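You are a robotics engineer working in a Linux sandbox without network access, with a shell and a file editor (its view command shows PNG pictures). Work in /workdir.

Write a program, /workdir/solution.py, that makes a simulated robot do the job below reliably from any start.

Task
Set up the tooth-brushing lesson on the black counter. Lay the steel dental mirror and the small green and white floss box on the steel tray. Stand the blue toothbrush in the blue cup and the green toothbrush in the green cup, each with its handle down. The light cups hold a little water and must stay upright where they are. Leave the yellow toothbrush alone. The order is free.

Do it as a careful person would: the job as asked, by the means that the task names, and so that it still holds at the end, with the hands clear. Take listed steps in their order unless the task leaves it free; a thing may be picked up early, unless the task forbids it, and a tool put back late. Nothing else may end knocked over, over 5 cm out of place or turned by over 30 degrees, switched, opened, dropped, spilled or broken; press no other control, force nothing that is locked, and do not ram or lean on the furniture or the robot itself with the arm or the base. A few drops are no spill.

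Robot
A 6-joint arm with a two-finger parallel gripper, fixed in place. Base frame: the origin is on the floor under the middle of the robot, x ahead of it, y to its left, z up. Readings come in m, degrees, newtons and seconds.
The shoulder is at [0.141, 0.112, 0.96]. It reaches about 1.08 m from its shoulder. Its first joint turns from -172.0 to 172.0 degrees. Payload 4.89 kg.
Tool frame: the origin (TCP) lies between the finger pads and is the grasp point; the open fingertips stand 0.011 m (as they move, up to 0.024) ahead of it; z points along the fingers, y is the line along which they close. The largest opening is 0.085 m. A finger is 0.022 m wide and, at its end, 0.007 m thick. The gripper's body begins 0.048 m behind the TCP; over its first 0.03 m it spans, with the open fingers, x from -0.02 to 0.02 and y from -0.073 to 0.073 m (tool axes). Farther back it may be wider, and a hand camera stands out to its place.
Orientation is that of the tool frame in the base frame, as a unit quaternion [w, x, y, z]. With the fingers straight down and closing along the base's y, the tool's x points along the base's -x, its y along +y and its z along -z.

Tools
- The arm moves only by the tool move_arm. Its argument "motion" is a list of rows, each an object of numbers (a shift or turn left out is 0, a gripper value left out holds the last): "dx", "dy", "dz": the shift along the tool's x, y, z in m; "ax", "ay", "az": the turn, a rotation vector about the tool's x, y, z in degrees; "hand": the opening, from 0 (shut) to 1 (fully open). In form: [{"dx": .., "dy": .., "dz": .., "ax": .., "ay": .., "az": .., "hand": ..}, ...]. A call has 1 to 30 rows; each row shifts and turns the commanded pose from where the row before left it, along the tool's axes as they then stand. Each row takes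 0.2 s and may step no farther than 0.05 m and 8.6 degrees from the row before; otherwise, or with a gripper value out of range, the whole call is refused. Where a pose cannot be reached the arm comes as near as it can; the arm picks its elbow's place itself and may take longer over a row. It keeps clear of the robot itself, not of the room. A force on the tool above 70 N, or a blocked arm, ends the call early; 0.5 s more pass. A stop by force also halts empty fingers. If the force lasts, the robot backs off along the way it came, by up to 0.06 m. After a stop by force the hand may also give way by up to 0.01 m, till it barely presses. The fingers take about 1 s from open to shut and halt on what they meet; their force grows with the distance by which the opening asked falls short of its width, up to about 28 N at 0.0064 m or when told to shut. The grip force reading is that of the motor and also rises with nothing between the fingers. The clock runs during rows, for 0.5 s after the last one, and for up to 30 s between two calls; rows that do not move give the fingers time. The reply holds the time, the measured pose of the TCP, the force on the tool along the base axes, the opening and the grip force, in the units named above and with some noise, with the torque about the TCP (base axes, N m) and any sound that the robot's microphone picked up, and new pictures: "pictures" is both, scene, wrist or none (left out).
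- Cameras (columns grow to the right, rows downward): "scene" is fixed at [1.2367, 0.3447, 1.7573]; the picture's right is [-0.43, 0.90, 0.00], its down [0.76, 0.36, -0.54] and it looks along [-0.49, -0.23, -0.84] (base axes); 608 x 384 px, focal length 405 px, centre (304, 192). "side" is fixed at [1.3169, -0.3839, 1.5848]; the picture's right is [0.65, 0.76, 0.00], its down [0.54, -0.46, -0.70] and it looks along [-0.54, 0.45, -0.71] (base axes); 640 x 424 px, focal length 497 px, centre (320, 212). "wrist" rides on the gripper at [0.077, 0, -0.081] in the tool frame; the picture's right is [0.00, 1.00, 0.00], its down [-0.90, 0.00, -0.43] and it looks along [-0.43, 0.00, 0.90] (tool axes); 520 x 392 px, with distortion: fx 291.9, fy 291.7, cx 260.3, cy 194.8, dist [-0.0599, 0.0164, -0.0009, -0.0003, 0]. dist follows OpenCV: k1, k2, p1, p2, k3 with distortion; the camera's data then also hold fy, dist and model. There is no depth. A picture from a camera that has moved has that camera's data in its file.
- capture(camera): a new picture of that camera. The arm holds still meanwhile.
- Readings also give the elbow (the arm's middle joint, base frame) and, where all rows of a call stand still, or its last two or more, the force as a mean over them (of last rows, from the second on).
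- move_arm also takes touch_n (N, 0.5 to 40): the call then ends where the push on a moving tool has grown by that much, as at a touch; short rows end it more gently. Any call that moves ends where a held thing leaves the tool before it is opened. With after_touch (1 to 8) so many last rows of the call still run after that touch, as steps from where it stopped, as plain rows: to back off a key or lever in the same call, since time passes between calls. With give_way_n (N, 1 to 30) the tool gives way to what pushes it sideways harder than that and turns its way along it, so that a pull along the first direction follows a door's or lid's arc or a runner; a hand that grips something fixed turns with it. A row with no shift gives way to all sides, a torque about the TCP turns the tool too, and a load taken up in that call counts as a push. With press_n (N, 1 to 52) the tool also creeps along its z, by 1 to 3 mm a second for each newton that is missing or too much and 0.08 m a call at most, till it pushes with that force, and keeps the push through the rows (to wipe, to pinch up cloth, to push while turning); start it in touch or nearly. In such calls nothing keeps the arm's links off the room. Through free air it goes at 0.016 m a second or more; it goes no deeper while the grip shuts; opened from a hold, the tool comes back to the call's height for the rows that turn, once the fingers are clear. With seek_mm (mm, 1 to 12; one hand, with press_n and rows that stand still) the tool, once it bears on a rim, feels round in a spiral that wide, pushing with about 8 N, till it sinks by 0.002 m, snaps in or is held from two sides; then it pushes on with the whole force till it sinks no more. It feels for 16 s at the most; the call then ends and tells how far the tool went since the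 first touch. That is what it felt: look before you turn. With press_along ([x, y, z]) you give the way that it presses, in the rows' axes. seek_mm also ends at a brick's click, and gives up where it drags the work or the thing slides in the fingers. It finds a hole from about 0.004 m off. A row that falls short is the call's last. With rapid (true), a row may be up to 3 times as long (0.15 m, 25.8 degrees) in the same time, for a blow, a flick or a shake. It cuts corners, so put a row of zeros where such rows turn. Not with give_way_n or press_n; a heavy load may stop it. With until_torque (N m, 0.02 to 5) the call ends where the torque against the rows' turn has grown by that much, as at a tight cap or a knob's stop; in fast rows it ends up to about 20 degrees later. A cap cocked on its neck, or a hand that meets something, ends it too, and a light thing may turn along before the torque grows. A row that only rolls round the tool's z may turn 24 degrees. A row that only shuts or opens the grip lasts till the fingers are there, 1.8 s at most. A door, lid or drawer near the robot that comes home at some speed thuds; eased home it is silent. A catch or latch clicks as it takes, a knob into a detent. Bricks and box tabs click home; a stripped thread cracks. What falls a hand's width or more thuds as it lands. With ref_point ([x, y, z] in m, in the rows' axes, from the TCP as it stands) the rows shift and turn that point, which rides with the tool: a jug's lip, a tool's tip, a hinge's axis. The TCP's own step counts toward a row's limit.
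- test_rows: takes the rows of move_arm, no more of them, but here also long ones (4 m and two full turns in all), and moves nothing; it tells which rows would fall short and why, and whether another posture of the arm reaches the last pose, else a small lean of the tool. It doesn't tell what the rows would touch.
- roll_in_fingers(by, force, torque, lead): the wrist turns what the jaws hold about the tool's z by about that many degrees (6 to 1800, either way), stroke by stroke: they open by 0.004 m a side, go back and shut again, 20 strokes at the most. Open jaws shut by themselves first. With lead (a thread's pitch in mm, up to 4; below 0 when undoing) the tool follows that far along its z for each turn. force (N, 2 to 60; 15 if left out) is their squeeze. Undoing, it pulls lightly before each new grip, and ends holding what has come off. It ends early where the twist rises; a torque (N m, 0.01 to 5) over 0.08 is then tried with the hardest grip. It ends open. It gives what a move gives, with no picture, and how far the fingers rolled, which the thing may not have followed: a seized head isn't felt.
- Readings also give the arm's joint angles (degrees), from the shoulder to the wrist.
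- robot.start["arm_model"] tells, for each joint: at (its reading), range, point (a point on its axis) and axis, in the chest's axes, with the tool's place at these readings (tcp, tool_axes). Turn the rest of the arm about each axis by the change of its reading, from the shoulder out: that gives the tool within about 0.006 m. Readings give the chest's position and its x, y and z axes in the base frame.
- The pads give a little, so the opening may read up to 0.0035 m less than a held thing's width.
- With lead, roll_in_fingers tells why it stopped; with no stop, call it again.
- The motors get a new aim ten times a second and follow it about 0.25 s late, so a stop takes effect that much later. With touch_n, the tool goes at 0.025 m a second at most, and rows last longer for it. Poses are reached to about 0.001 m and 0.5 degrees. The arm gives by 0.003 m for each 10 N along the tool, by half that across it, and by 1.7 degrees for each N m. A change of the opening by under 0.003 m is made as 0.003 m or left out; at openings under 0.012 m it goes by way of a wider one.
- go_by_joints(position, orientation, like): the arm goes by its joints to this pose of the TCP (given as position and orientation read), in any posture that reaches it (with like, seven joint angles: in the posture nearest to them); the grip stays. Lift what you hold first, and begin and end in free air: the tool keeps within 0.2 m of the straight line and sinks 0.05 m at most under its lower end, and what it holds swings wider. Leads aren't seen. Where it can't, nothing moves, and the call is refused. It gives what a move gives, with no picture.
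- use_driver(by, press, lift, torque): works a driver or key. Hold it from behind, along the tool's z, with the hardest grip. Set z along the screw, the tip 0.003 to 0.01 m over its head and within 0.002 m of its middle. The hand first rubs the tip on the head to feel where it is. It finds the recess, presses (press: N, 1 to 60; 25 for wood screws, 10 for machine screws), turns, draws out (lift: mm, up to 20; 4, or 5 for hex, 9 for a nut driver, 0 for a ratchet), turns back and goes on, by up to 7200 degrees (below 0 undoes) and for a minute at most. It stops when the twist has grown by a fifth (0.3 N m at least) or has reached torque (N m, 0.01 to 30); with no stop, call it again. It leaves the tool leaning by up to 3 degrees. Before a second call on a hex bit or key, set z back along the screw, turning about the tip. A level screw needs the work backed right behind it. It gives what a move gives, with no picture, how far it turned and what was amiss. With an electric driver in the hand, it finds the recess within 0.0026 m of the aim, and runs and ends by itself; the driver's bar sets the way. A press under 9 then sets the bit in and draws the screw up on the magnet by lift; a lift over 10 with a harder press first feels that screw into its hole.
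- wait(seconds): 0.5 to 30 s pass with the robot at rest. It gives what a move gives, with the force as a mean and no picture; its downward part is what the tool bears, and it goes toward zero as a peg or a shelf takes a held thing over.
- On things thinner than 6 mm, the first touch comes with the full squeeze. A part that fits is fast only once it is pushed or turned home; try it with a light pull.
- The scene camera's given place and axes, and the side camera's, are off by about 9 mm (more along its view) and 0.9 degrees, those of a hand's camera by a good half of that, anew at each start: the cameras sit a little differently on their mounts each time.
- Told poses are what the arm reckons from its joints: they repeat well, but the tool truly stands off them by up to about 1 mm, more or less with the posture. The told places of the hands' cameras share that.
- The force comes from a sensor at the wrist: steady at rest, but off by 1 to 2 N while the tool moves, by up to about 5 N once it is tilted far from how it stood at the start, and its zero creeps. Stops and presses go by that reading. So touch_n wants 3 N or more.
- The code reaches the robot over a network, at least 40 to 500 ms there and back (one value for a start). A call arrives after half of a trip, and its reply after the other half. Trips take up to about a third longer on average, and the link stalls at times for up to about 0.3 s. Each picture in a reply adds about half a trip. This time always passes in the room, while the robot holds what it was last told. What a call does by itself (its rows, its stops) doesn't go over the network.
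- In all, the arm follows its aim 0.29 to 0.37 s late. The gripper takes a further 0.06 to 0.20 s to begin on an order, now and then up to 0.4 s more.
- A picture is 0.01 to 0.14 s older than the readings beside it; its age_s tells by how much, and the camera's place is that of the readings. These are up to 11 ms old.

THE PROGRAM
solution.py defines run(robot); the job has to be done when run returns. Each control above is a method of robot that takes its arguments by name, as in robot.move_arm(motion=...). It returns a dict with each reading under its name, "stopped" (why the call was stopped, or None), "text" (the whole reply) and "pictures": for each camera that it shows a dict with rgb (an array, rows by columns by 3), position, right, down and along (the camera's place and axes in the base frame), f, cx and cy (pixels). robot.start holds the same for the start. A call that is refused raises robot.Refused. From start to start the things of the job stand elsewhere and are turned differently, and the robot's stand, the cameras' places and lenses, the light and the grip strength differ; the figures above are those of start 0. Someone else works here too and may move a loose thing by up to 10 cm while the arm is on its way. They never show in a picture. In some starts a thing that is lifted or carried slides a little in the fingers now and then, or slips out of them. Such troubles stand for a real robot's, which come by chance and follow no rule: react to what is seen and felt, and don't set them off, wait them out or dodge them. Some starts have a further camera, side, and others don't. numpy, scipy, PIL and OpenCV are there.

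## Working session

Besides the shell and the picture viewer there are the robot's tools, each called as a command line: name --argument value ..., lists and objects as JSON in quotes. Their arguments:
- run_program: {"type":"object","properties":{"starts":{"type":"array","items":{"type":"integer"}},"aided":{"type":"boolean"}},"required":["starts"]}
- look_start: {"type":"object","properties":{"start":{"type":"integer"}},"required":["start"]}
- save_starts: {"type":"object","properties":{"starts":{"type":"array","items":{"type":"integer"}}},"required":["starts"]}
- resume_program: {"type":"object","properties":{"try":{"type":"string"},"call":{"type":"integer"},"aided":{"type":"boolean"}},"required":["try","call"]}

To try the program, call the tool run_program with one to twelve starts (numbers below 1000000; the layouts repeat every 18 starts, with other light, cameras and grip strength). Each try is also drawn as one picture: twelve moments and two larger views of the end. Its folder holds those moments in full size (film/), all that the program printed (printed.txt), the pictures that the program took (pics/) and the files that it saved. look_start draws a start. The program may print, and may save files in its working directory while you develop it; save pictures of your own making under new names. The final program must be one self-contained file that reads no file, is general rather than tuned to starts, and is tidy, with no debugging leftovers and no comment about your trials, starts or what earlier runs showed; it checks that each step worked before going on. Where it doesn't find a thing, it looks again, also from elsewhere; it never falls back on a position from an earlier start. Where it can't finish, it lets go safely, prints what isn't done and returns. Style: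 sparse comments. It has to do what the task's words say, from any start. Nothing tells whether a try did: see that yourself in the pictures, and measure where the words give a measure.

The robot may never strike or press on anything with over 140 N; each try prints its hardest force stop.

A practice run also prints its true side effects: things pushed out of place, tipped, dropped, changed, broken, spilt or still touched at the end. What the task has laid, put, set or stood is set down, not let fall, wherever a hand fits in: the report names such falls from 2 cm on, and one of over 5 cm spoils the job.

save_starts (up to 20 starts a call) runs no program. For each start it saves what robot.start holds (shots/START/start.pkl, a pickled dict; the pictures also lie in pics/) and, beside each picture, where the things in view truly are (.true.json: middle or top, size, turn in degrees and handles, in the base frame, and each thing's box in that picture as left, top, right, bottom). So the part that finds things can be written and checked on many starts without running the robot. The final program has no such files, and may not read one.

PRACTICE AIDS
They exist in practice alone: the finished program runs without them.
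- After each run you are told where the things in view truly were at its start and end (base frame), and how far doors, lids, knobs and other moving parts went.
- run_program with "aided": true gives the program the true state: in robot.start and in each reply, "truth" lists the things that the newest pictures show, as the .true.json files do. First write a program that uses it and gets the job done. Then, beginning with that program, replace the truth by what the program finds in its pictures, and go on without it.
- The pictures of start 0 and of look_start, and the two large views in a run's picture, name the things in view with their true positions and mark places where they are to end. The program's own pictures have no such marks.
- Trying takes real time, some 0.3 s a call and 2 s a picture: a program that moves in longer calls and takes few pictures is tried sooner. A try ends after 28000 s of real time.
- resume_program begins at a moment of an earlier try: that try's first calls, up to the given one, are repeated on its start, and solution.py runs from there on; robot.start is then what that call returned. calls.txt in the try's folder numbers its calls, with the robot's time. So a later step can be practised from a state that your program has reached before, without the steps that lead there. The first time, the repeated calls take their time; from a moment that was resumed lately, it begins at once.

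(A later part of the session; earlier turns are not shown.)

run_program --starts '[9]' --aided true

```text
start 9: the program ran to its end; ended at 168 s after 106 calls; force stops 0; side effects: none; picture: runs/006_start9/film.png
truly, at the start (base frame, m): dental mirror middle [0.712, 0.195, 0.784], turned -48.0 degrees; steel instrument tray middle [0.93, 0.208, 0.789], turned 0.0 degrees; floss box middle [0.698, 0.013, 0.789], turned 173.0 degrees; toothbrush middle [0.707, 0.393, 0.787], turned -95.0 degrees; rinse cup middle [0.915, 0.41, 0.82], turned -171.0 degrees; toothbrush middle [0.715, -0.171, 0.787], turned -49.0 degrees; rinse cup middle [0.87, -0.21, 0.82], turned -136.0 degrees
truly, at the end (base frame, m): dental mirror middle [0.927, 0.182, 0.788], turned 0.0 degrees; steel instrument tray middle [0.93, 0.208, 0.789], turned 0.0 degrees; floss box middle [0.929, 0.232, 0.793], turned 180.0 degrees; toothbrush middle [0.933, 0.428, 0.866], turned 45.0 degrees; rinse cup middle [0.915, 0.41, 0.82], turned -171.0 degrees; toothbrush middle [0.891, -0.224, 0.866], turned -34.0 degrees; rinse cup middle [0.87, -0.21, 0.82], turned -136.0 degrees; scanner plug middle [1.084, 0.4, 0.847], turned -90.0 degrees; socket switch middle [1.096, 0.36, 0.85], turned to -0.0 degrees (shut 0.0, open 14.0); socket switch middle [1.096, 0.44, 0.85], turned to -0.0 degrees (shut 0.0, open 14.0); toothbrush middle [0.8, 0.643, 0.787], turned -90.0 degrees
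truly, parts that move: socket switch turns from 0 (shut) to 14 (open) degrees: -0 at the start, -0 to -0 on the way, -0 at the end; laptop lid turns from 0 (shut) to 125 (open) degrees: 108.1 at the start, 108.1 to 108.1 on the way, 108.1 at the end; socket switch turns from 0 (shut) to 14 (open) degrees: -0 at the start, -0 to -0 on the way, -0 at the end; socket switch turns from 0 (shut) to 14 (open) degrees: -0 at the start, -0 to -0 on the way, -0 at the end; first upper drawer slides from 0 (shut) to 300 (open) mm: 0 at the start, 0 to 0 on the way, 0 at the end; first medium drawer slides from 0 (shut) to 300 (open) mm: 0 at the start, 0 to 0 on the way, 0 at the end; trolley side cupboard door turns from 0 (shut) to 100 (open) degrees: 0 at the start, 0 to 0 on the way, 0 at the end
```

```bash
cd /workdir && ls && ls runs && wc -l dev/p*.py && cat build.sh && cat dev/dbg.py && cat dev/p1_core.py
```

```text
build.sh
dev
lst.py
mont.py
pics
runs
shots
solution.py
start0
v
003_start1
004_start0
004_start2
004_start4
005_start11
005_start12
005_start15
005_start16
005_start5
005_start6
005_start8
005_start9
006_start9
  181 dev/p1_core.py
  122 dev/p2_view.py
  165 dev/p3_shapes.py
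  173 dev/p4_scene.py
  211 dev/p5_plan.py
  218 dev/p6_job.py
 1070 total
cd /workdir; cat dev/p[1-6]_*.py > dev/lib.py
if [ "$1" = final ]; then cp dev/lib.py solution.py; else cat dev/lib.py dev/dbg.py $1 > solution.py; fi
python3 -c "import solution"


# ======== development wrapper (not part of the final program)
import pickle, traceback, time
_LOG=[]; _run=run; _state={'tag':'','truth':None,'t':0}
def _say(*a):
    _state.setdefault('lines',[]).append('%5.1f '%_state['t']+' '.join(str(x) for x in a))
def _wrap(cls,name,show=None):
    f=getattr(cls,name)
    def g(self,*a,**k):
        old=_state['tag']
        if cls is Job: _state['tag']=old+'/'+name+''.join(':'+x for x in a if isinstance(x,str))
        try:
            r=f(self,*a,**k)
            if show: show(self,a,k,r)
            return r
        except Trouble as e:
            if not hasattr(e,'said'): _say('TROUBLE',_state['tag'],e); e.said=1
            raise
        finally: _state['tag']=old
    setattr(cls,name,g)
class _Spy:
    def __init__(s,r): s.r=r; s.start=r.start; s.n=0
    def __getattr__(s,name):
        f=getattr(s.r,name)
        if name=='Refused': return f
        def g(**k):
            r=f(**k); s.n+=1
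            if 'time_s' in r: _state['t']=r['time_s']
            if name=='capture':
                j=_state['job']
                _LOG.append(dict(pic=r['pictures'][k['camera']],tool=j.arm.pose,opening=j.arm.opening,truth=r.get('truth'),tag=_state['tag'],t=_state['t'],load=j.load,poses=dict(j.scene.poses),placed=dict(j.scene.placed),mount=j.scene.mount.copy(),call=s.n))
            elif r.get('stopped') or len(k.get('motion',[0,0]))==1 or 'sound' in r['text'] or 'heard' in r['text']:
                _say('  call',s.n,_state['tag'],'z',r['position'][2],'open',r['opening'],r['finger_force'],'F',r['ft_force'],(r['stopped'] or '')[:60],{a:b for a,b in r.items() if 'sound' in a or 'heard' in a} or '')
            return r
        return g
for _n in ('survey','locate','take','lay','stand','deliver','let_go','verify','recover','put_aside','right_cup'):
    if hasattr(Job,_n): _wrap(Job,_n)
_wrap(Scene,'update',lambda s,a,k,r:_say('pic',len(_LOG)-1,_state['tag'],'shown',sorted(r),'missed',s.missed or ''))
_init=Job.__init__
def _i(self,robot): _state['job']=self; _init(self,robot)
Job.__init__=_i
def run(robot):
    try: _run(_Spy(robot))
    except Exception: print(traceback.format_exc()[-900:])
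    j=_state['job']
    open('log.txt','w').write('\n'.join(_state.get('lines',[]))+'\n')
    c=j.scene.counter
    pickle.dump(dict(start=robot.start,shots=_LOG,counter=(c.angle,c.front,c.depth),cord=j.scene.cord),open('shots.pkl','wb'))
"""Sets up the tooth-brushing lesson: mirror and floss box on the tray, each brush in its cup."""
from itertools import product

import cv2
import numpy as np
from scipy.optimize import least_squares
from scipy.spatial import cKDTree
from scipy.spatial.transform import Rotation

DEG = np.pi / 180
UP = np.array([0.0, 0.0, 1.0])
TOP = 0.78
FULL_OPENING = 0.085
GOALS = {"mirror": "tray", "floss box": "tray", "green brush": "green cup", "blue brush": "blue cup"}


class Trouble(Exception):
    """A step did not work."""


# ---------------------------------------------------------------- geometry

def vec(*parts):
    return np.stack(np.broadcast_arrays(*[np.asarray(p, float) for p in parts]), -1)


def dot(a, b):
    return (a * b).sum(-1)


def norm(a):
    return np.linalg.norm(a, axis=-1)


def unit(a):
    return a / np.maximum(norm(a), 1e-9)[..., None]


def heading(angle):
    return vec(np.cos(angle), np.sin(angle), 0)


def grid(*axes):
    return np.array(list(product(*axes)), float)


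def frame(axes=np.eye(3), origin=(0, 0, 0)):
    origin = np.asarray(origin, float)
    out = np.zeros(np.broadcast_shapes(axes.shape[:-2], origin.shape[:-1]) + (4, 4))
    out[..., :3, :3], out[..., :3, 3], out[..., 3, 3] = axes, origin, 1
    return out


def shift(x=0, y=0, z=0):
    return frame(origin=vec(x, y, z))


def turn(x=0, y=0, z=0):
    v = vec(x, y, z)
    return frame(Rotation.from_rotvec(v.reshape(-1, 3)).as_matrix().reshape(v.shape + (3,)))


def turn_of(pose):
    return Rotation.from_matrix(pose[..., :3, :3]).as_rotvec()


def inv(pose):
    axes = np.swapaxes(pose[..., :3, :3], -1, -2)
    return frame(axes, -(axes @ pose[..., :3, 3:])[..., 0])


def apply(pose, points):
    return points @ np.swapaxes(pose[..., :3, :3], -1, -2) + pose[..., None, :3, 3]


def lying(x, y, yaw, z=TOP):
    return shift(x, y, z) @ turn(z=yaw)


def yaw_of(pose):
    return np.arctan2(pose[..., 1, 0], pose[..., 0, 0])


def between(a, b, t):
    t = np.asarray(t)[:, None]
    axes = turn(*(t * turn_of(b @ inv(a))).T)[:, :3, :3] @ a[:3, :3]
    return frame(axes, a[:3, 3] + t * (b[:3, 3] - a[:3, 3]))


FINGERS_DOWN = turn(x=np.pi)


# ---------------------------------------------------------------- the arm

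def tip_reach(opening):
    """How far the fingertips stand ahead of the TCP: they swing on an arc."""
    return np.sqrt(0.055 ** 2 - (opening / 2 - 0.0065) ** 2) - 0.0307


class Kinematics:
    UPPER, FORE, SIDE, WRIST, TOOL = 0.425, 0.392, 0.134, 0.1, 0.2422
    LOW = np.array([-160, -85, 9, 15, 24, -171]) * DEG
    HIGH = np.array([160, 105, 150, 250, 156, 171]) * DEG

    def __init__(self, start):
        self.base = np.add(start["chest position"], start["arm_model"]["point"][0])

    def joints(self, pose):
        """Elbow-up joint angles; a pose beyond reach gets a straight elbow."""
        x, z = pose[..., :3, 0], pose[..., :3, 2]
        wrist = pose[..., :3, 3] - self.TOOL * z - self.base
        q1 = np.arctan2(wrist[..., 1], wrist[..., 0]) - np.arcsin(np.minimum(1, self.SIDE / norm(wrist[..., :2])))
        out, left = heading(q1), heading(q1 + np.pi / 2)
        link = unit(np.cross(left, z))
        end = wrist + self.WRIST * link
        a, h = dot(end, out), end[..., 2]
        q3 = np.arccos(np.clip((a * a + h * h - self.UPPER ** 2 - self.FORE ** 2) / (2 * self.UPPER * self.FORE), -1, 1))
        q2 = np.arctan2(a, h) - np.arctan2(self.FORE * np.sin(q3), self.UPPER + self.FORE * np.cos(q3))
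        q4 = q2 + q3 + np.arctan2(-link[..., 2], -dot(link, out))
        q5 = np.arccos(np.clip(dot(z, left), -1, 1))
        return vec(q1, q2, q3, q4, q5, np.arctan2(dot(np.cross(link, x), z), dot(link, x)))

    def chain(self, q):
        """The tool's pose, and the elbow, the forearm's end and the two wrist housings."""
        q1, q2, q3, q4, q5, q6 = np.moveaxis(q[..., None], -2, 0)
        out, left = heading(q1[..., 0]), heading(q1[..., 0] + np.pi / 2)
        elbow = self.base + self.UPPER * (np.sin(q2) * out + np.cos(q2) * UP)
        end = elbow + self.FORE * (np.sin(q2 + q3) * out + np.cos(q2 + q3) * UP)
        link = -np.cos(q2 + q3 - q4) * out + np.sin(q2 + q3 - q4) * UP
        wrist = end + self.SIDE * left - self.WRIST * link
        z = np.cos(q5) * left + np.sin(q5) * np.cross(link, left)
        x = np.cos(q6) * link + np.sin(q6) * np.cross(z, link)
        tool = frame(np.stack([x, np.cross(z, x), z], -1), wrist + self.TOOL * z)
        return tool, np.stack([elbow, end, end + self.SIDE * left, wrist], -2)

    def room(self, q):
        """Angle left to the nearest joint limit; below zero where the pose is out of reach."""
        return np.minimum(q - self.LOW, self.HIGH - q).min(-1)


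class Arm:
    def __init__(self, robot):
        self.robot = robot
        self.kin = Kinematics(robot.start)
        self._read(robot.start)
        self.aim = self.pose

    def _read(self, reply):
        w, x, y, z = reply["orientation"]
        self.pose = frame(Rotation.from_quat([x, y, z, w]).as_matrix(), reply["position"])
        self.opening = reply["opening"]
        self.stopped = reply["stopped"]

    def follow(self, poses, pace=1.0, **options):
        """Moves through densely spaced poses; returns False if the robot ended the move early."""
        poses = np.concatenate([[self.aim], poses])
        steps = inv(poses[:-1]) @ poses[1:]
        cost = np.maximum(norm(steps[:, :3, 3]) / 0.045, norm(turn_of(steps)) / (8 * DEG)) / pace
        along = np.concatenate([[0], np.cumsum(cost + 1e-9)])
        count = int(np.ceil(along[-1])) + 2
        speeds = np.minimum(np.minimum(np.arange(count) + 1, count - np.arange(count)), 2.5)
        marks = np.interp(np.cumsum(speeds) / speeds.sum() * along[-1], along, np.arange(len(poses)))
        index = np.minimum(marks.astype(int), len(poses) - 2)
        goals = np.array([between(poses[i], poses[i + 1], [m - i])[0] for i, m in zip(index, marks)])
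        for part in np.array_split(goals, -(-count // 30)):
            steps = inv(np.concatenate([[self.aim], part[:-1]])) @ part
            rows = np.hstack([steps[:, :3, 3], turn_of(steps) / DEG]).tolist()
            self._read(self.robot.move_arm(
                motion=[dict(zip(("dx", "dy", "dz", "ax", "ay", "az"), row)) for row in rows], **options))
            miss = inv(part[-1]) @ self.pose
            if self.stopped or norm(miss[:3, 3]) > 0.005 or norm(turn_of(miss)) > 2 * DEG:
                self.aim = self.pose
                return False
            self.aim = between(part[-1], self.pose, [0.3])[0]
        return True

    def straight(self, goal, pace=0.5, **options):
        return self.follow(between(self.aim, goal, np.linspace(0, 1, 9)[1:]), pace, **options)

    def set_opening(self, opening):
        self._read(self.robot.move_arm(motion=[{"hand": float(np.clip(opening / FULL_OPENING, 0, 1))}]))
```

```bash
cd /workdir && cat dev/p2_view.py dev/p3_shapes.py
```

```text
# ---------------------------------------------------------------- pictures

PALE, GREEN, BLUE, YELLOW, SPECKS = range(5)


class View:
    """A picture with its camera. Views of one camera share `mount`, the error of its told pose."""

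    def __init__(self, picture, mount, tool=None, opening=None):
        axes = np.column_stack([picture[k] for k in ("right", "down", "along")])
        self.told = frame(Rotation.from_matrix(axes).as_matrix(), picture["position"])
        self.mount, self.tool = mount, tool
        self.focal = np.array([picture["f"], picture.get("fy", picture["f"])])
        self.centre = np.array([picture["cx"], picture["cy"]])
        self.lens = picture.get("dist", np.zeros(5))
        self.rgb = cv2.GaussianBlur(np.asarray(picture["rgb"], np.float32), (0, 0), 0.6)
        self.open = np.ones(self.rgb.shape[:2], np.float32)
        self.features = self._features()
        self.recalibrate()
        if tool is not None:
            self._hide_fingers(opening)

    def recalibrate(self):
        self.camera = self.told @ shift(*self.mount[:3]) @ turn(*self.mount[3:])
        self.eye = self.camera[:3, 3]

    def _features(self):
        """Maps in which a step of about one is a clear contrast."""
        cast = np.median(((self.rgb + 1) / (self.rgb.mean(2, keepdims=True) + 1)).reshape(-1, 3), 0)
        r, g, b = cv2.split((self.rgb / cast).astype(np.float32))
        pale = 4 * np.log(np.minimum(np.minimum(r, g), b) + 12)
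        size = int(0.016 * self.focal[0] / max(self.told[2, 3] - TOP, 0.1)) | 1
        specks = cv2.morphologyEx(pale, cv2.MORPH_TOPHAT, cv2.getStructuringElement(cv2.MORPH_ELLIPSE, (size, size)))
        colours = (g - np.maximum(r, b)) / 20, (b - np.maximum(r, g)) / 20, (np.minimum(r, g) - b) / 40
        return [pale, *(np.maximum(colour, 0) for colour in colours), specks]

    def pixels(self, points):
        p = (points - self.eye) @ self.camera[:3, :3]
        depth = np.maximum(p[..., 2], 1e-4)
        x, y = p[..., 0] / depth, p[..., 1] / depth
        k1, k2, p1, p2, _ = self.lens
        r2 = np.minimum(x * x + y * y, 3)
        k = 1 + r2 * (k1 + k2 * r2) + 2 * (p1 * y + p2 * x)
        return np.clip(vec(x * k + p2 * r2, y * k + p1 * r2) * self.focal + self.centre, -1e4, 1e4)

    def sample(self, points, *images):
        uv = self.pixels(points).astype(np.float32)
        count = uv[..., 0].size
        padded = np.resize(uv, (-(-count // 256), 256, 2))
        return [cv2.remap(m, padded, None, cv2.INTER_LINEAR).ravel()[:count].reshape(uv.shape[:-1]) for m in images]

    def hide(self, mask, corners):
        if ((corners - self.eye) @ self.camera[:3, 2]).max() > 0.01:
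            cv2.fillConvexPoly(mask, cv2.convexHull(self.pixels(corners).astype(np.int32)), 0)

    def _hide_fingers(self, opening):
        tip, gap = tip_reach(opening), opening / 2
        pad = grid((-0.013, 0.013), (gap - 0.002, gap + 0.013), (tip + 0.002, tip - 0.04))
        links = np.vstack([grid((-0.016, 0.016), (gap - 0.002, gap + 0.032), (tip - 0.036, tip - 0.05)),
                           grid((-0.021, 0.021), (0.02, 0.074), (-0.06,))])
        for part, side in product((pad, links), (1, -1)):
            self.hide(self.open, apply(self.tool, part * (1, side, 1)))


class Counter:
    """The black strip of the counter. Its frame has x from the front edge to the ledge, y along the edge."""

    def __init__(self, views):
        cells = vec(*np.meshgrid(np.arange(-0.2, 1.3, 0.01), np.arange(-1.2, 1.2, 0.01)), TOP).reshape(-1, 3)
        cells = cells[norm(cells[:, :2]) < 1.25]
        dark, seen = self._darkness(views, cells)
        best = -np.inf
        for angle in np.arange(-80, 80.1, 1.0) * DEG:
            profile = self._profile(cells, dark, seen, angle, 0.01)
            for i in range(35, 85):
                score = profile[i:i + 5].mean() - profile[i - 5:i].mean() + profile[i:i + 35].mean()
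                if score > best:
                    best, self.angle, self.front = score, angle, i * 0.01
        self.depth = 0.5
        if best < 0.9:
            raise Trouble("the black counter is not in view")

    @property
    def pose(self):
        return lying(*(self.front * heading(self.angle)[:2]), self.angle)

    def point(self, across, along, height=0.0):
        return vec(across, along, height) @ self.pose[:3, :3].T + self.pose[:3, 3]

    def local(self, points):
        return (points - self.pose[:3, 3]) @ self.pose[:3, :3]

    def refine(self, views):
        cells = self.point(*np.meshgrid(np.arange(-0.1, 0.7, 0.002), np.arange(-0.6, 0.6, 0.01))).reshape(-1, 3)
        dark, seen = self._darkness(views, cells)
        best, near = -np.inf, int(self.front / 0.002)
        for angle in self.angle + np.arange(-3, 3.1, 0.2) * DEG:
            profile = self._profile(cells, dark, seen, angle, 0.002)
            step = np.convolve(profile, [1] * 8 + [-1] * 8, "same")
            front = near - 25 + np.argmax(step[near - 25:near + 25])
            back = front + 200 + np.argmin(step[front + 200:front + 290])
            if step[front] - step[back] > best:
                best, found = step[front] - step[back], (angle, front * 0.002, (back - front) * 0.002)
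        self.angle, self.front, self.depth = found

    @staticmethod
    def _darkness(views, cells):
        dark, seen = 0, 0
        for view in views:
            grey = view.rgb.mean(2)
            value, inside = view.sample(cells, grey, view.open)
            dark = dark + inside * np.clip(2.5 - 4 * value / np.percentile(grey, 97), 0, 1)
            seen = seen + inside
        return dark, seen

    @staticmethod
    def _profile(cells, dark, seen, angle, size):
        bins = np.clip((cells @ heading(angle) / size).astype(int), 0, int(1.6 / size))
        count = int(1.6 / size) + 1
        return (np.bincount(bins, dark, count) + 2.5) / (np.bincount(bins, seen, count) + 5)


# ---------------------------------------------------------------- what the things look like

CUP_HEIGHT, CUP_RIM, CUP_FOOT = 0.08, 0.035, 0.025
LID, LID_SIZE = shift(0.092, 0, 0.018) @ turn(y=18 * DEG) @ shift(z=0.095), (0.014, 0.294, 0.194)


def edge(start, end, count):
    """Probes on a straight edge: its points, and the way out, which is to the right."""
    at = np.linspace(start, end, count)
    return np.stack([at, np.broadcast_to(unit(np.cross(at[-1] - at[0], UP)), at.shape)])


def flanks(x0, x1, radius, count):
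    return np.hstack([edge((x0, -radius, 0), (x1, -radius, 0), count), edge((x1, radius, 0), (x0, radius, 0), count)])


def ends(x0, x1):
    return np.hstack([edge((x1, -0.002, 0), (x1, 0.002, 0), 2), edge((x0, 0.002, 0), (x0, -0.002, 0), 2)])


def ring(x, radius, count):
    out = heading(np.arange(count) * 2 * np.pi / count)
    return np.stack([out * radius + (x, 0, 0), out])


def outline(x0, x1, y0, y1, z, count):
    corners = np.array([(x0, y0, z), (x1, y0, z), (x1, y1, z), (x0, y1, z)])
    return np.hstack([edge(0.88 * a + 0.12 * b, 0.12 * a + 0.88 * b, count)
                      for a, b in zip(corners, np.roll(corners, -1, 0))])


class Shape:
    """Groups of probes, each of which compares a feature just inside an edge with that just outside it."""

    def __init__(self, groups, size, height, anchor, blob, yaws=72, gap=0.003, contrast=1.0, rod=False):
        self.groups, self.size, self.height = groups, np.array(size), height
        self.anchor, self.blob, self.gap, self.contrast, self.rod = np.array(anchor), blob, gap, contrast, rod
        self.seed = groups[0][0]
        self.yaws = np.arange(yaws) * 2 * np.pi / yaws

    def probes(self, poses, eye, stride):
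        if self.rod:
            axis = poses[:, :3, 0]
            across = unit(np.cross(eye - poses[:, :3, 3], axis))
            poses = frame(np.stack([axis, across, np.cross(axis, across)], -1), poses[:, :3, 3])
        for feature, (at, out) in self.groups:
            step = stride if len(at) > 12 else 1
            yield feature, apply(poses, at[::step]), out[::step] @ np.swapaxes(poses[:, :3, :3], 1, 2)

    def match(self, view, mask, poses, gap=None, softness=1.0, stride=1):
        """For each pose: how well each group fits, from 0 to 1, and the share of it that is in view."""
        fits, shares = [], []
        for feature, at, out in self.probes(poses, view.eye, stride):
            out = out * (gap or self.gap)
            value, seen = view.sample(np.stack([at - out, at + out]), view.features[feature], mask)
            seen = seen.min(0) > 0.99
            good = np.tanh(np.maximum(value[0] - value[1], 0) / (softness * self.contrast))
            fits.append(((good * seen).sum(1) + 0.02) / (seen.sum(1) + 0.04))
            shares.append(seen.mean(1))
        return np.array(fits).T, np.array(shares).T

    def rate(self, view, mask, poses, **how):
        fits, shares = self.match(view, mask, poses, **how)
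        return np.exp(np.log(fits + 0.05).mean(1)) - 0.05, (shares.mean(1) + shares.min(1)) / 2

    def fit(self, view, mask, pose, moves=None):
        """Slides and turns the shape onto the picture. Returns its pose, its score and the share in view."""
        lever = max(self.size[0] / 2, 0.03)
        spins = (0, -1, 1) if len(self.yaws) > 1 else (0,)
        moves = grid((0, -1, 1), (0, -1, 1), (0,), (0,), (0,), spins) if moves is None else moves
        pixel = norm(pose[:3, 3] - view.eye) / view.focal[0]
        for step in (0.004, 0.002, 0.001, 0.0005, 0.00025):
            deltas = shift(*(moves[:, :3] * step).T) @ turn(*(moves[:, 3:] * step / lever).T)
            for _ in range(5):
                poses = pose @ deltas
                fits, shares = self.match(view, mask, poses, min(self.gap, max(1.5 * step, 1.2 * pixel)), 3.0)
                weights = np.minimum(shares[0], 0.5) + 1e-6
                best = np.argmax(fits @ weights / weights.sum() - 0.3 * step * norm(moves))
                pose = poses[best]
                if best == 0:
                    break
        score, share = self.rate(view, mask, pose[None])
        return pose, score[0], share[0]

    def search(self, view, mask, counter):
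        """The best match anywhere on the counter."""
        cell = 0.003 if self.blob < 0.035 else 0.007
        across, along = np.meshgrid(np.arange(-0.03, counter.depth, cell), np.arange(-0.95, 0.95, cell))
        cells = counter.point(across, along, self.height + self.anchor[2])
        value, seen = view.sample(cells, view.features[self.seed], mask)
        seen = (seen > 0.99) & ((across > 0.005) | (self.seed not in (PALE, SPECKS)))
        if seen.sum() < 100:
            return None
        value = (value - np.median(value[seen])) * seen
        blobs = cv2.GaussianBlur(value, (0, 0), self.blob / cell) - cv2.GaussianBlur(value, (0, 0), 2.5 * self.blob / cell)
        order = np.argsort(-blobs.ravel())[:250]
        seeds = cells.reshape(-1, 3)[order[blobs.ravel()[order] > 0.06]]
        if not len(seeds):
            return None
        poses = (frame(origin=seeds)[:, None] @ turn(z=self.yaws) @ shift(*-self.anchor)).reshape(-1, 4, 4)
        score, share = self.rate(view, mask, poses, stride=3)
        score = score * np.minimum(share / 0.7, 1)
        found = []
        for _ in range(4):
            best = poses[np.argmax(score)]
            found.append(self.fit(view, mask, best))
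            score[(norm(poses[:, :3, 3] - best[:3, 3]) < 0.012) & (poses[:, :3, 0] @ best[:3, 0] > 0.9)] = 0
        return max(found, key=lambda f: f[1] * min(f[2] / 0.7, 1))


class Cup(Shape):
    def __init__(self, colour):
        super().__init__([(colour, None)], (2 * CUP_RIM, 2 * CUP_RIM, CUP_HEIGHT), 0, (0, 0, 0.04), 0.02,
                         yaws=1, contrast=0.4)

    def probes(self, poses, eye, stride):
        """The outline is the hull of the rim and of the foot as it is seen in the rim's plane."""
        rim = poses[:, None, :3, 3] + CUP_HEIGHT * UP
        scale = 1 - CUP_HEIGHT / (eye[2] - poses[:, None, 2:3, 3])
        to_foot = eye + (poses[:, None, :3, 3] - eye) * scale - rim
        taper = CUP_RIM - CUP_FOOT * scale
        out = np.broadcast_to(heading(np.arange(24) * 15 * DEG), (len(poses), 24, 3))
        blend = (dot(out, to_foot)[..., None] > taper) * 1.0
        spread = np.arccos(np.minimum(taper[..., 0] / norm(to_foot), 1))
        sides = heading(np.arctan2(to_foot[..., 1], to_foot[..., 0]) + spread * np.repeat((1, -1), 4))
        out = np.hstack([out, sides])
        blend = np.hstack([blend, (spread[..., None] > 0) * np.tile((0.2, 0.4, 0.6, 0.8), 2)[:, None]])
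        yield self.seed, rim + blend * to_foot + (CUP_RIM - blend * taper) * out, out


def brush(colour):
    handle = np.hstack([flanks(-0.083, 0.025, 0.0058, 8), ends(-0.09, 0.03), ends(-0.09, 0.03)])
    head = np.hstack([flanks(0.036, 0.055, 0.003, 3), flanks(0.066, 0.085, 0.007, 3)])
    return Shape([(colour, handle), (PALE, head)], (0.18, 0.013, 0.015), 0.0045, (-0.03, 0, 0), 0.004, rod=True)


def keyboard():
    keys = np.array([(0.069 - 0.018 * row, 0.11 - 0.007 * row - 0.018 * i, 0.016)
                     for row, count in enumerate((12, 12, 10, 10)) for i in range(count)])
    out = heading((np.arange(len(keys)) % 4 * 90 + 45) * DEG)
    rim = np.vstack([keys[:12:2], keys[34::2], keys[[0, 12, 24, 34]], keys[[11, 23, 33, 43]]])
    away = 3.3 * heading(np.repeat((0, 180, 90, -90), (6, 5, 4, 4)) * DEG)
    return [(SPECKS, np.stack([keys + 0.0055 * out, out])), (SPECKS, np.stack([rim + 0.00275 * away, away / 2]))]


SHAPES = {
    "green cup": Cup(GREEN),
    "blue cup": Cup(BLUE),
    "laptop": Shape(keyboard(), (0.19, 0.29, 0.018), 0, (0.042, 0.005, 0.016), 0.03, gap=0.0055),
    "tray": Shape([(PALE, outline(-0.125, 0.125, -0.075, 0.075, 0.018, 8) * [[[1]], [[0.7]]]),
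                   (PALE, outline(-0.118, 0.118, -0.068, 0.068, 0.012, 5) * [[[1]], [[4]]])],
                  (0.25, 0.15, 0.018), 0, (0, 0, 0), 0.04, gap=0.003),
    "green brush": brush(GREEN),
    "blue brush": brush(BLUE),
    "yellow brush": brush(YELLOW),
    "floss box": Shape([(GREEN, outline(-0.024, 0.024, 0, 0.0225, 0.009, 4)),
                        (PALE, outline(-0.024, 0.024, -0.0225, 0, 0.009, 4))],
                       (0.048, 0.045, 0.018), 0.009, (0, 0.011, 0.009), 0.008, yaws=36),
    "mirror": Shape([(BLUE, ring(-0.066, 0.0042, 12)[:, [11, 0, 1]]), (BLUE, ring(-0.066, 0.0042, 12)[:, 3:10]),
                     (PALE, flanks(-0.055, 0.028, 0.0035, 8)), (PALE, ring(0.069, 0.011, 10))],
                    (0.16, 0.022, 0.009), 0.004, (-0.066, 0, 0), 0.003,
                    yaws=120, rod=True),
}
```

```bash
cd /workdir && cat dev/p4_scene.py dev/p5_plan.py
```

```text
# ---------------------------------------------------------------- where the things are

def box_corners(pose, size):
    return apply(pose, grid(*[(-s / 2, s / 2) for s in size]))


def cup_hull(pose, margin):
    out = heading(np.arange(16) * np.pi / 8)
    return apply(pose, np.vstack([out * (CUP_FOOT + margin), out * (CUP_RIM + margin) + CUP_HEIGHT * UP]))


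def box_distance(points, pose, size):
    over = np.abs((points - pose[:3, 3]) @ pose[:3, :3]) - np.asarray(size) / 2
    return norm(np.maximum(over, 0)) + np.minimum(over.max(-1), 0)


def solid(name, pose):
    """The box round a thing."""
    size, height = SHAPES[name].size, SHAPES[name].height
    return pose @ shift(z=size[2] / 2 - height), size


def in_cup(azimuth, lean, spin=0.0, foot=-0.018, height=0.005):
    """A brush's pose in its cup's frame, with the end of its handle `foot` from the cup's axis."""
    return turn(z=azimuth) @ shift(foot, 0, height) @ turn(y=lean - np.pi / 2) @ turn(x=spin) @ shift(x=0.09)


class Scene:
    """What is known of the things on the counter."""
    FOUND = 0.62

    def __init__(self, counter, mount):
        self.counter, self.mount = counter, mount
        self.poses = {}
        self.missed = set()
        self.placed = {}
        self.cord = np.zeros((0, 3))

    def everything(self):
        return {**self.poses, **{name: self.poses[GOALS[name]] @ pose for name, pose in self.placed.items()}}

    def mask(self, view, name):
        """The part of the picture where this thing is neither hidden nor to be taken for another."""
        mask = view.open.copy()
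        for other, pose in self.everything().items():
            if other == name or "cup" in name or other in self.missed:
                continue
            if other == "laptop":
                view.hide(mask, box_corners(pose @ LID, LID_SIZE))
            elif "cup" in other and not (name in self.placed and GOALS[name] == other):
                view.hide(mask, cup_hull(pose, 0.003))
            elif (name, other) == ("mirror", "blue brush"):
                view.hide(mask, box_corners(pose, (0.184, 0.016, 0.012)))
        return mask

    def search(self, views, name):
        found = [SHAPES[name].search(view, self.mask(view, name), self.counter) for view in views]
        found = [f for f in found if f and f[1] > self.FOUND and f[2] > (0.78 if "cup" in name else 0.5)]
        return max(found, key=lambda f: f[1] * f[2])[0] if found else None

    def track(self, view, name, pose, reach):
        shape, mask = SHAPES[name], self.mask(view, name)
        offsets = np.arange(-reach, reach + 1e-4, 0.003)
        poses = pose @ shift(*grid(offsets, offsets).T)
        score, share = shape.rate(view, mask, poses, stride=2)
        return shape.fit(view, mask, poses[np.argmax(score * share)])

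    def survey(self, views, names):
        """Finds these things anew, and with them the error in the hand camera's mount."""
        for name in names:
            pose = self.search(views, name)
            if pose is None:
                self.missed.add(name)
            else:
                self.poses[name] = pose
                self.missed.discard(name)
        for reach in (0.018, 0.003):
            self._calibrate(views, reach)
        self.counter.refine(views)
        self._trace_cord(views)

    def update(self, view, names):
        """Follows these things in a new picture; returns those that it shows."""
        shown = set()
        for name in names:
            if name not in self.missed:
                if SHAPES[name].rate(view, self.mask(view, name), self.poses[name][None])[1][0] < 0.3:
                    continue
                pose, score, share = self.track(view, name, self.poses[name], 0.003)
                if score > self.FOUND:
                    shown.add(name)
                    if share > 0.6:
                        self.poses[name] = pose
                    continue
                if share > 0.6:
                    self.missed.add(name)
            pose = self.search([view], name)
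            if pose is not None:
                self.poses[name] = pose
                self.missed.discard(name)
                shown.add(name)
        return shown

    def _calibrate(self, views, reach):
        names, sights = [name for name in self.poses if name not in self.missed], []
        for view, (i, name) in product(views, enumerate(names)):
            pose, score, share = self.track(view, name, self.poses[name], reach)
            if score > self.FOUND and share > 0.85:
                shape = SHAPES[name]
                marks = shape.anchor + grid((-1, 1), (0,), (0,)) * (len(shape.yaws) > 1) * shape.size[0] / 3
                sights.append((view, i, marks, view.pixels(apply(pose, marks)), 0.4 if name == "tray" else 1))

        def moved(x):
            return [self.poses[name] @ lying(*change, z=0) for name, change in zip(names, x[6:].reshape(-1, 3))]

        def errors(x):
            self.mount[:] = x[:6]
            for view in views:
                view.recalibrate()
            poses = moved(x)
            misses = [weight * (view.pixels(apply(poses[i], marks)) - seen).ravel()
                      for view, i, marks, seen, weight in sights]
            return np.concatenate(misses + [x[:3] / 0.01, x[3:6] / (1.2 * DEG), x[6:] / 0.1])

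        x = least_squares(errors, np.append(self.mount, np.zeros(3 * len(names))), loss="soft_l1", f_scale=0.7,
                          x_scale=0.01, max_nfev=25).x
        errors(x)
        self.poses.update(zip(names, moved(x)))

    def _trace_cord(self, views):
        """Thin white things that most views agree on and that no known thing explains."""
        cells = self.counter.point(*np.meshgrid(np.arange(0.004, self.counter.depth - 0.02, 0.003),
                                                np.arange(-0.8, 0.8, 0.003)), 0.004)
        white, seen = 0, 0
        for view in views:
            specks, clear = view.sample(cells, view.features[SPECKS], self.mask(view, "cord"))
            white, seen = white + clear * (specks > 2.2), seen + clear
        cord = (white > 0.5 * seen) & (white > 1.5)
        for name, pose in self.everything().items():
            cord &= box_distance(cells, *solid(name, pose)) > 0.004
        self.cord = cells[cord]

    def distance(self, points, skip=()):
        """From each point to the nearest obstacle but the counter's top. Tall ones count as a little larger."""
        here, depth = self.counter.pose, self.counter.depth
        tall = [box_distance(points, here @ shift(depth + 0.49, 0, 0), (1, 4, 0.28)),
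                box_distance(points, here @ shift(-0.58, 0, 0), (1, 4, 0.16))]
        low = [np.full(points.shape[:-1], 1.0)]
        for name, pose in self.everything().items():
            if name in skip:
                continue
            if "cup" in name:
                p = points - pose[:3, 3]
                radius = CUP_FOOT + (CUP_RIM - CUP_FOOT) * np.clip(p[..., 2] / CUP_HEIGHT, 0, 1)
                over = vec(norm(p[..., :2]) - radius, p[..., 2] - CUP_HEIGHT)
                tall.append(norm(np.maximum(over, 0)) + np.minimum(over.max(-1), 0))
            elif name == "laptop":
                tall += [box_distance(points, *solid(name, pose)), box_distance(points, pose @ LID, LID_SIZE)]
            elif name == "tray":
                p = (points - pose[:3, 3]) @ pose[:3, :3]
                beyond = (np.abs(p[..., :2]) - (0.119, 0.069)).max(-1)
                low.append(np.hypot(np.maximum(np.abs(beyond) - 0.006, 0), np.maximum(p[..., 2] - 0.018, 0)))
            else:
                (tall if "brush" in name and name in self.placed else low).append(box_distance(points, *solid(name, pose)))
        if len(self.cord):
            near = points[..., 2] < TOP + 0.06
            low[0][near] = np.minimum(cKDTree(self.cord).query(points[near], distance_upper_bound=0.06)[0] - 0.002, 1)
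            plug = self.counter.local(self.cord)
            plug = np.median(plug[plug[:, 0] > plug[:, 0].max() - 0.03, 1])
            tall.append(box_distance(points, here @ shift(depth, plug, 0), (0.1, 0.07, 0.17)))
        return np.minimum(np.min(tall, 0) - 0.003, np.min(low, 0))


# ---------------------------------------------------------------- planning

def hand_balls(opening):
    """Balls (x, y, z, radius) that cover the hand; the first twelve are the fingertips."""
    tip, gap = tip_reach(opening), opening / 2
    ends = [(x, gap + 0.004, tip - 0.004, 0.004) for x in (-0.008, -0.003, 0.003, 0.008)]
    ends += [(x, gap + 0.006, tip - 0.013, 0.0065) for x in (-0.005, 0.005)]
    side = [(x, gap + 0.007, tip - 0.025, 0.008) for x in (-0.005, 0.005)]
    side += [(0, gap + 0.014, tip - 0.044, 0.016), (0, 0.022, -0.058, 0.022), (0, 0.035, -0.08, 0.022)]
    side += np.linspace((0, gap + 0.025, tip - 0.043, 0.01), (0, 0.062, -0.074, 0.012), 4).tolist()
    rest = [(0, 0, z, 0.042) for z in (-0.11, -0.14, -0.17, -0.2)]
    rest += [(-0.044, 0, -0.092, 0.019), (-0.044, 0, -0.112, 0.019), (0.083, 0, -0.095, 0.023), (0.055, 0, -0.117, 0.01)]
    mirrored = np.array((1, -1, 1, 1))
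    return np.vstack([ends, ends * mirrored, side, side * mirrored, rest])


def thing_balls(name):
    if name == "floss box":
        return grid((-0.016, 0, 0.016), (-0.015, 0, 0.015), (0,), (0.009,))
    if name == "mirror":
        return np.vstack([grid(np.linspace(-0.077, 0.05, 12), (0,), (0,), (0.004,)), (0.069, 0, 0.007, 0.011)])
    return grid(np.linspace(-0.085, 0.084, 14), (0,), (0,), (0.006,))


def free_opening(name):
    return 0.072 if name == "floss box" else 0.03


def width_of(name):
    return {"floss box": 0.047, "mirror": 0.007}.get(name, 0.012)


def tilt_of(tools):
    return np.arccos(np.clip(-tools[..., 2, 2], -1, 1))


def above(poses, height):
    return shift(z=height) @ poses


class Planner:
    """Rates candidate poses of the tool by reach and by room."""
    LEAN, FOOT = 22 * DEG, -0.0098

    def __init__(self, kin, scene):
        self.kin, self.scene = kin, scene

    def clearance(self, q, opening, load=None, skip=(), landing=False):
        """The least gap between the robot, with its load (name, pose in the tool), and anything else."""
        tools, joints = self.kin.chain(q)
        balls = hand_balls(opening)
        touching = np.arange(len(balls)) < 12
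        if load:
            extra = thing_balls(load[0])
            balls = np.vstack([balls, np.column_stack([apply(load[1], extra[:, :3]), extra[:, 3]])])
            touching = np.append(touching, np.ones(len(extra), bool))
        blend = np.array([(1, 0, 0, 0), (0.6, 0.4, 0, 0), (0.4, 0.6, 0, 0), (0.2, 0.8, 0, 0), (0, 1, 0, 0),
                          (0, 0.5, 0.5, 0), (0, 0, 1, 0), (0, 0, 0, 1)])
        points = np.concatenate([apply(tools, balls[:, :3]), blend @ joints], -2)
        radii = np.append(balls[:, 3], (0.075, 0.05, 0.05, 0.05, 0.065, 0.05, 0.063, 0.063))
        to_top = points[..., 2] - TOP + np.append(touching & landing, np.zeros(len(blend)))
        return (np.minimum(self.scene.distance(points, skip), to_top) - radii).min(-1)

    def cost(self, tools, opening, **how):
        q = self.kin.joints(tools)
        room = self.kin.room(q)
        cost = np.full(len(tools), np.inf)
        fine = np.flatnonzero(room > 0)
        if len(fine):
            gap = self.clearance(q[fine], opening, **how)
            cost[fine] = np.where(gap > 0, 4 * np.exp(-np.abs(gap) / 0.006) + np.exp(-room[fine] / (6 * DEG)), np.inf)
        return cost

    def _worst(self, base, legs):
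        """Adds to the base cost that of the worst leg; a leg is poses, an opening and further options."""
        worst = np.where(np.isfinite(base), 0.0, np.inf)
        for tools, opening, how in legs:
            left = np.flatnonzero(np.isfinite(worst))
            if len(left):
                worst[left] = np.maximum(worst[left], self.cost(tools[left], opening, **how))
        return base + worst

    def grasps(self, name, anywhere=False):
        """Grasps as poses of the tool in the thing's frame, with their costs, the best first."""
        shape, opening = SHAPES[name], free_opening(name)
        if name == "floss box":
            spots, best, turns = (0,), 0, (0, 90, 180, 270)
        elif name == "mirror":
            spots, best, turns = np.arange(-0.05, 0.021, 0.01), 0, (0, 180)
        elif anywhere:
            spots, best, turns = np.arange(-0.078, 0.021, 0.014), 0, (0, 180)
        else:
            spots, best, turns = (0.013, 0.02), 0.02, (0, 180)
        x, yaw, pitch, roll = grid(spots, turns, (-32, -24, -16, -8, 0, 8, 16, 24, 32), (-14, -7, 0, 7, 14)).T
        grips = shift(x) @ turn(z=yaw * DEG) @ turn(y=pitch * DEG) @ turn(x=roll * DEG) @ FINGERS_DOWN
        gap = 0.003 + tip_reach(0.045) - tip_reach(opening) if name == "floss box" else 0.0012
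        corner = 0.011 * np.abs(grips[:, 2, 0]) + (opening / 2 + 0.007) * np.abs(grips[:, 2, 1])
        grips = grips @ shift(z=(shape.height - gap - corner) / -grips[:, 2, 2] - tip_reach(opening))
        cost = np.abs(x - best) * 25 + (pitch / 24) ** 2 + (roll / 6) ** 2
        tools, how = self.scene.poses[name] @ grips, dict(skip=(name,), landing=True)
        cost = self._worst(cost, [(tools @ shift(z=-back), opening, how) for back in (0, 0.03, 0.07)]
                           + [(above(tools, 0.03), width_of(name), how)])
        order = np.argsort(cost)[:np.isfinite(cost).sum()]
        return grips[order], cost[order]

    def into_cup(self, name, held):
        """The best pose of the tool for letting go of the brush in its cup, and its cost."""
        cup = GOALS[name]
        azimuth, spin = (grid(np.arange(0, 360, 15), (0, -30, 30, -60, 60)) * DEG).T
        brushes = self.scene.poses[cup] @ in_cup(azimuth, self.LEAN, spin, self.FOOT, 0.0065)
        tools = brushes @ inv(held)
        resting = apply(self.scene.poses[cup] @ in_cup(azimuth, 33 * DEG), thing_balls(name)[-5:, :3])
        gap = self.scene.distance(resting, (cup, name)).min(-1) - 0.008
        cost = np.where(gap > 0, np.exp(-np.abs(gap) / 0.02), np.inf) + (spin / (60 * DEG)) ** 2
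        cost = cost + (tilt_of(tools) / (60 * DEG)) ** 2
        legs = [(tools, width_of(name), dict(skip=(name,)))]
        legs += [(tools @ shift(z=-back), free_opening(name), dict(skip=(name,))) for back in (0, 0.025, 0.05)]
        legs += [(frame(origin=brushes[:, :3, 0] * out) @ tools, width_of(name), dict(skip=(name, cup), load=(name, held)))
                 for out in (0.05, 0.11)]
        cost = self._worst(cost, legs)
        return tools[np.argmin(cost)], cost.min()

    def _lay(self, name, held, poses, cost, skip):
        """Rates laying the thing at these poses, if need be a little tilted to reach farther."""
        out = unit((poses[:, :3, 3] - self.kin.base) * (1, 1, 0))
        tilts = np.repeat(np.array((0, 4, 8)) * DEG, len(poses))
        poses, out, cost = np.tile(poses, (3, 1, 1)), np.tile(out, (3, 1)), np.tile(cost, 3)
        poses[:, :3, :3] = turn(*(np.cross(out, UP) * tilts[:, None]).T)[:, :3, :3] @ poses[:, :3, :3]
        sag = np.abs(poses[:, 2, :2]) @ SHAPES[name].size[:2] / 2
        tools = above(poses, sag) @ inv(held)
        how = dict(skip=skip, landing=True, load=(name, held))
        legs = [(tools, free_opening(name) - 0.008, how), (above(tools, 0.03), free_opening(name) - 0.008, how),
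                (above(tools, 0.07), width_of(name), how)]
        cost = self._worst(cost + tilts / (5 * DEG) + sag * 150, legs)
        return tools[np.argmin(cost)], cost.min()

    def onto_tray(self, name, held):
        if name == "mirror":
            x, y, yaw = grid((-0.015, 0, 0.015), (-0.028, 0.028), (0, 180)).T
        else:
            x, y, yaw = grid(np.arange(-0.07, 0.071, 0.035), (-0.025, 0.025), np.arange(0, 360, 45)).T
        poses = self.scene.poses["tray"] @ lying(x, y, yaw * DEG, 0.0015 + SHAPES[name].height)
        cost = np.abs(x) * 4 + (yaw % 90 > 0) * 0.3
        return self._lay(name, held, poses, cost, (name,))

    def onto_counter(self, name, held, near):
        """A free place within easy reach."""
        along = np.clip(self.scene.counter.local(near)[1], -0.25, 0.25)
        across, along, yaw = grid((0.12, 0.18, 0.24, 0.3), along + np.arange(-0.3, 0.31, 0.06), np.arange(0, 360, 45)).T
        spots = self.scene.counter.point(across, along, SHAPES[name].height)
        poses = frame(origin=spots) @ turn(z=yaw * DEG)
        gap = self.scene.distance(apply(poses, thing_balls(name)[:, :3]), (name,)).min(-1)
        cost = 2 * norm(spots - near) + 6 * np.exp(-np.maximum(gap, 0) / 0.025) + 5 * np.maximum(norm(spots[:, :2]) - 0.8, 0)
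        if "tray" in self.scene.poses:
            cost[box_distance(spots, *solid("tray", self.scene.poses["tray"])) < 0] = np.inf
        order = np.argsort(cost)[:40]
        return self._lay(name, held, poses[order], cost[order], (name,))

    def to_goal(self, name, held):
        return (self.into_cup if "brush" in name else self.onto_tray)(name, held)

    def pick(self, name):
        """The grasp that is best together with the delivery; None if no grasp allows one."""
        best, least = None, np.inf
        for grip, cost in list(zip(*self.grasps(name)))[:30]:
            if cost + 0.3 > least:
                break
            cost += self.to_goal(name, inv(grip))[1]
            if cost < least:
                best, least = grip, cost
        return best, least

    def viewpoint(self, start, target, axes, aims, opening, load=None, extra=0.0):
        """The nearest free pose with one of these orientations that has the target at one of these tool points."""
        tools = (frame(axes, target)[:, None] @ frame(origin=-np.array(aims))).reshape(-1, 4, 4)
        q = self.kin.joints(tools)
        cost = np.repeat(np.broadcast_to(extra, len(axes)), len(aims)) + np.tile(np.arange(len(aims)), len(axes)) * 0.2
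        cost = cost + 0.3 * norm(q - self.kin.joints(start))
        gap = self.clearance(q, opening, load, (load[0],) if load else ())
        cost[(self.kin.room(q) < 3 * DEG) | (gap < 0.025)] = np.inf
        if not np.isfinite(cost.min()):
            raise Trouble("there is no free place to look from")
        return tools[np.argmin(cost)]

    def route(self, start, goal, opening, load=None):
        """A way by the joints, raised at the shoulder no more than it takes to stay clear."""
        q0, q1 = self.kin.joints(start), self.kin.joints(goal)
        t = np.linspace(0, 1, 61)[:, None]
        bump = np.sin(np.clip(np.minimum(t, 1 - t) / 0.25, 0, 1) * np.pi / 2)
        lifts = grid(*[(0, 4, 9, 16, 25, 36)] * 2)
        best, least = None, -np.inf
        for first, last in lifts[np.argsort(lifts.sum(1), kind="stable")]:
            wait = 0.17 * (np.array((first, last)) > 0)
            s = np.clip((t - wait[0]) / (1 - wait.sum()), 0, 1)
            s = s * s * (3 - 2 * s)
            q = q0 + (q1 - q0) * s - np.array((0, 1, 0, 1, 0, 0)) * bump * (first + (last - first) * s) * DEG
            tools = self.kin.chain(q)[0]
            gap = self.clearance(q, opening, load, (load[0],) if load else ())
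            away = [gap[i] - 0.003 + 0.2 * norm(tools[:, :3, 3] - tools[i, :3, 3]) for i in (0, -1)]
            spare = (gap - np.minimum(np.minimum(*away), 0.022)).min()
            if self.kin.room(q).min() < min(self.kin.room(q0), 0) - 1e-6:
                continue
            if spare > least:
                best, least = tools, spare
            if spare >= 0:
                break
        if least < -0.012:
            raise Trouble("there is no free way")
        return best[1:]
```

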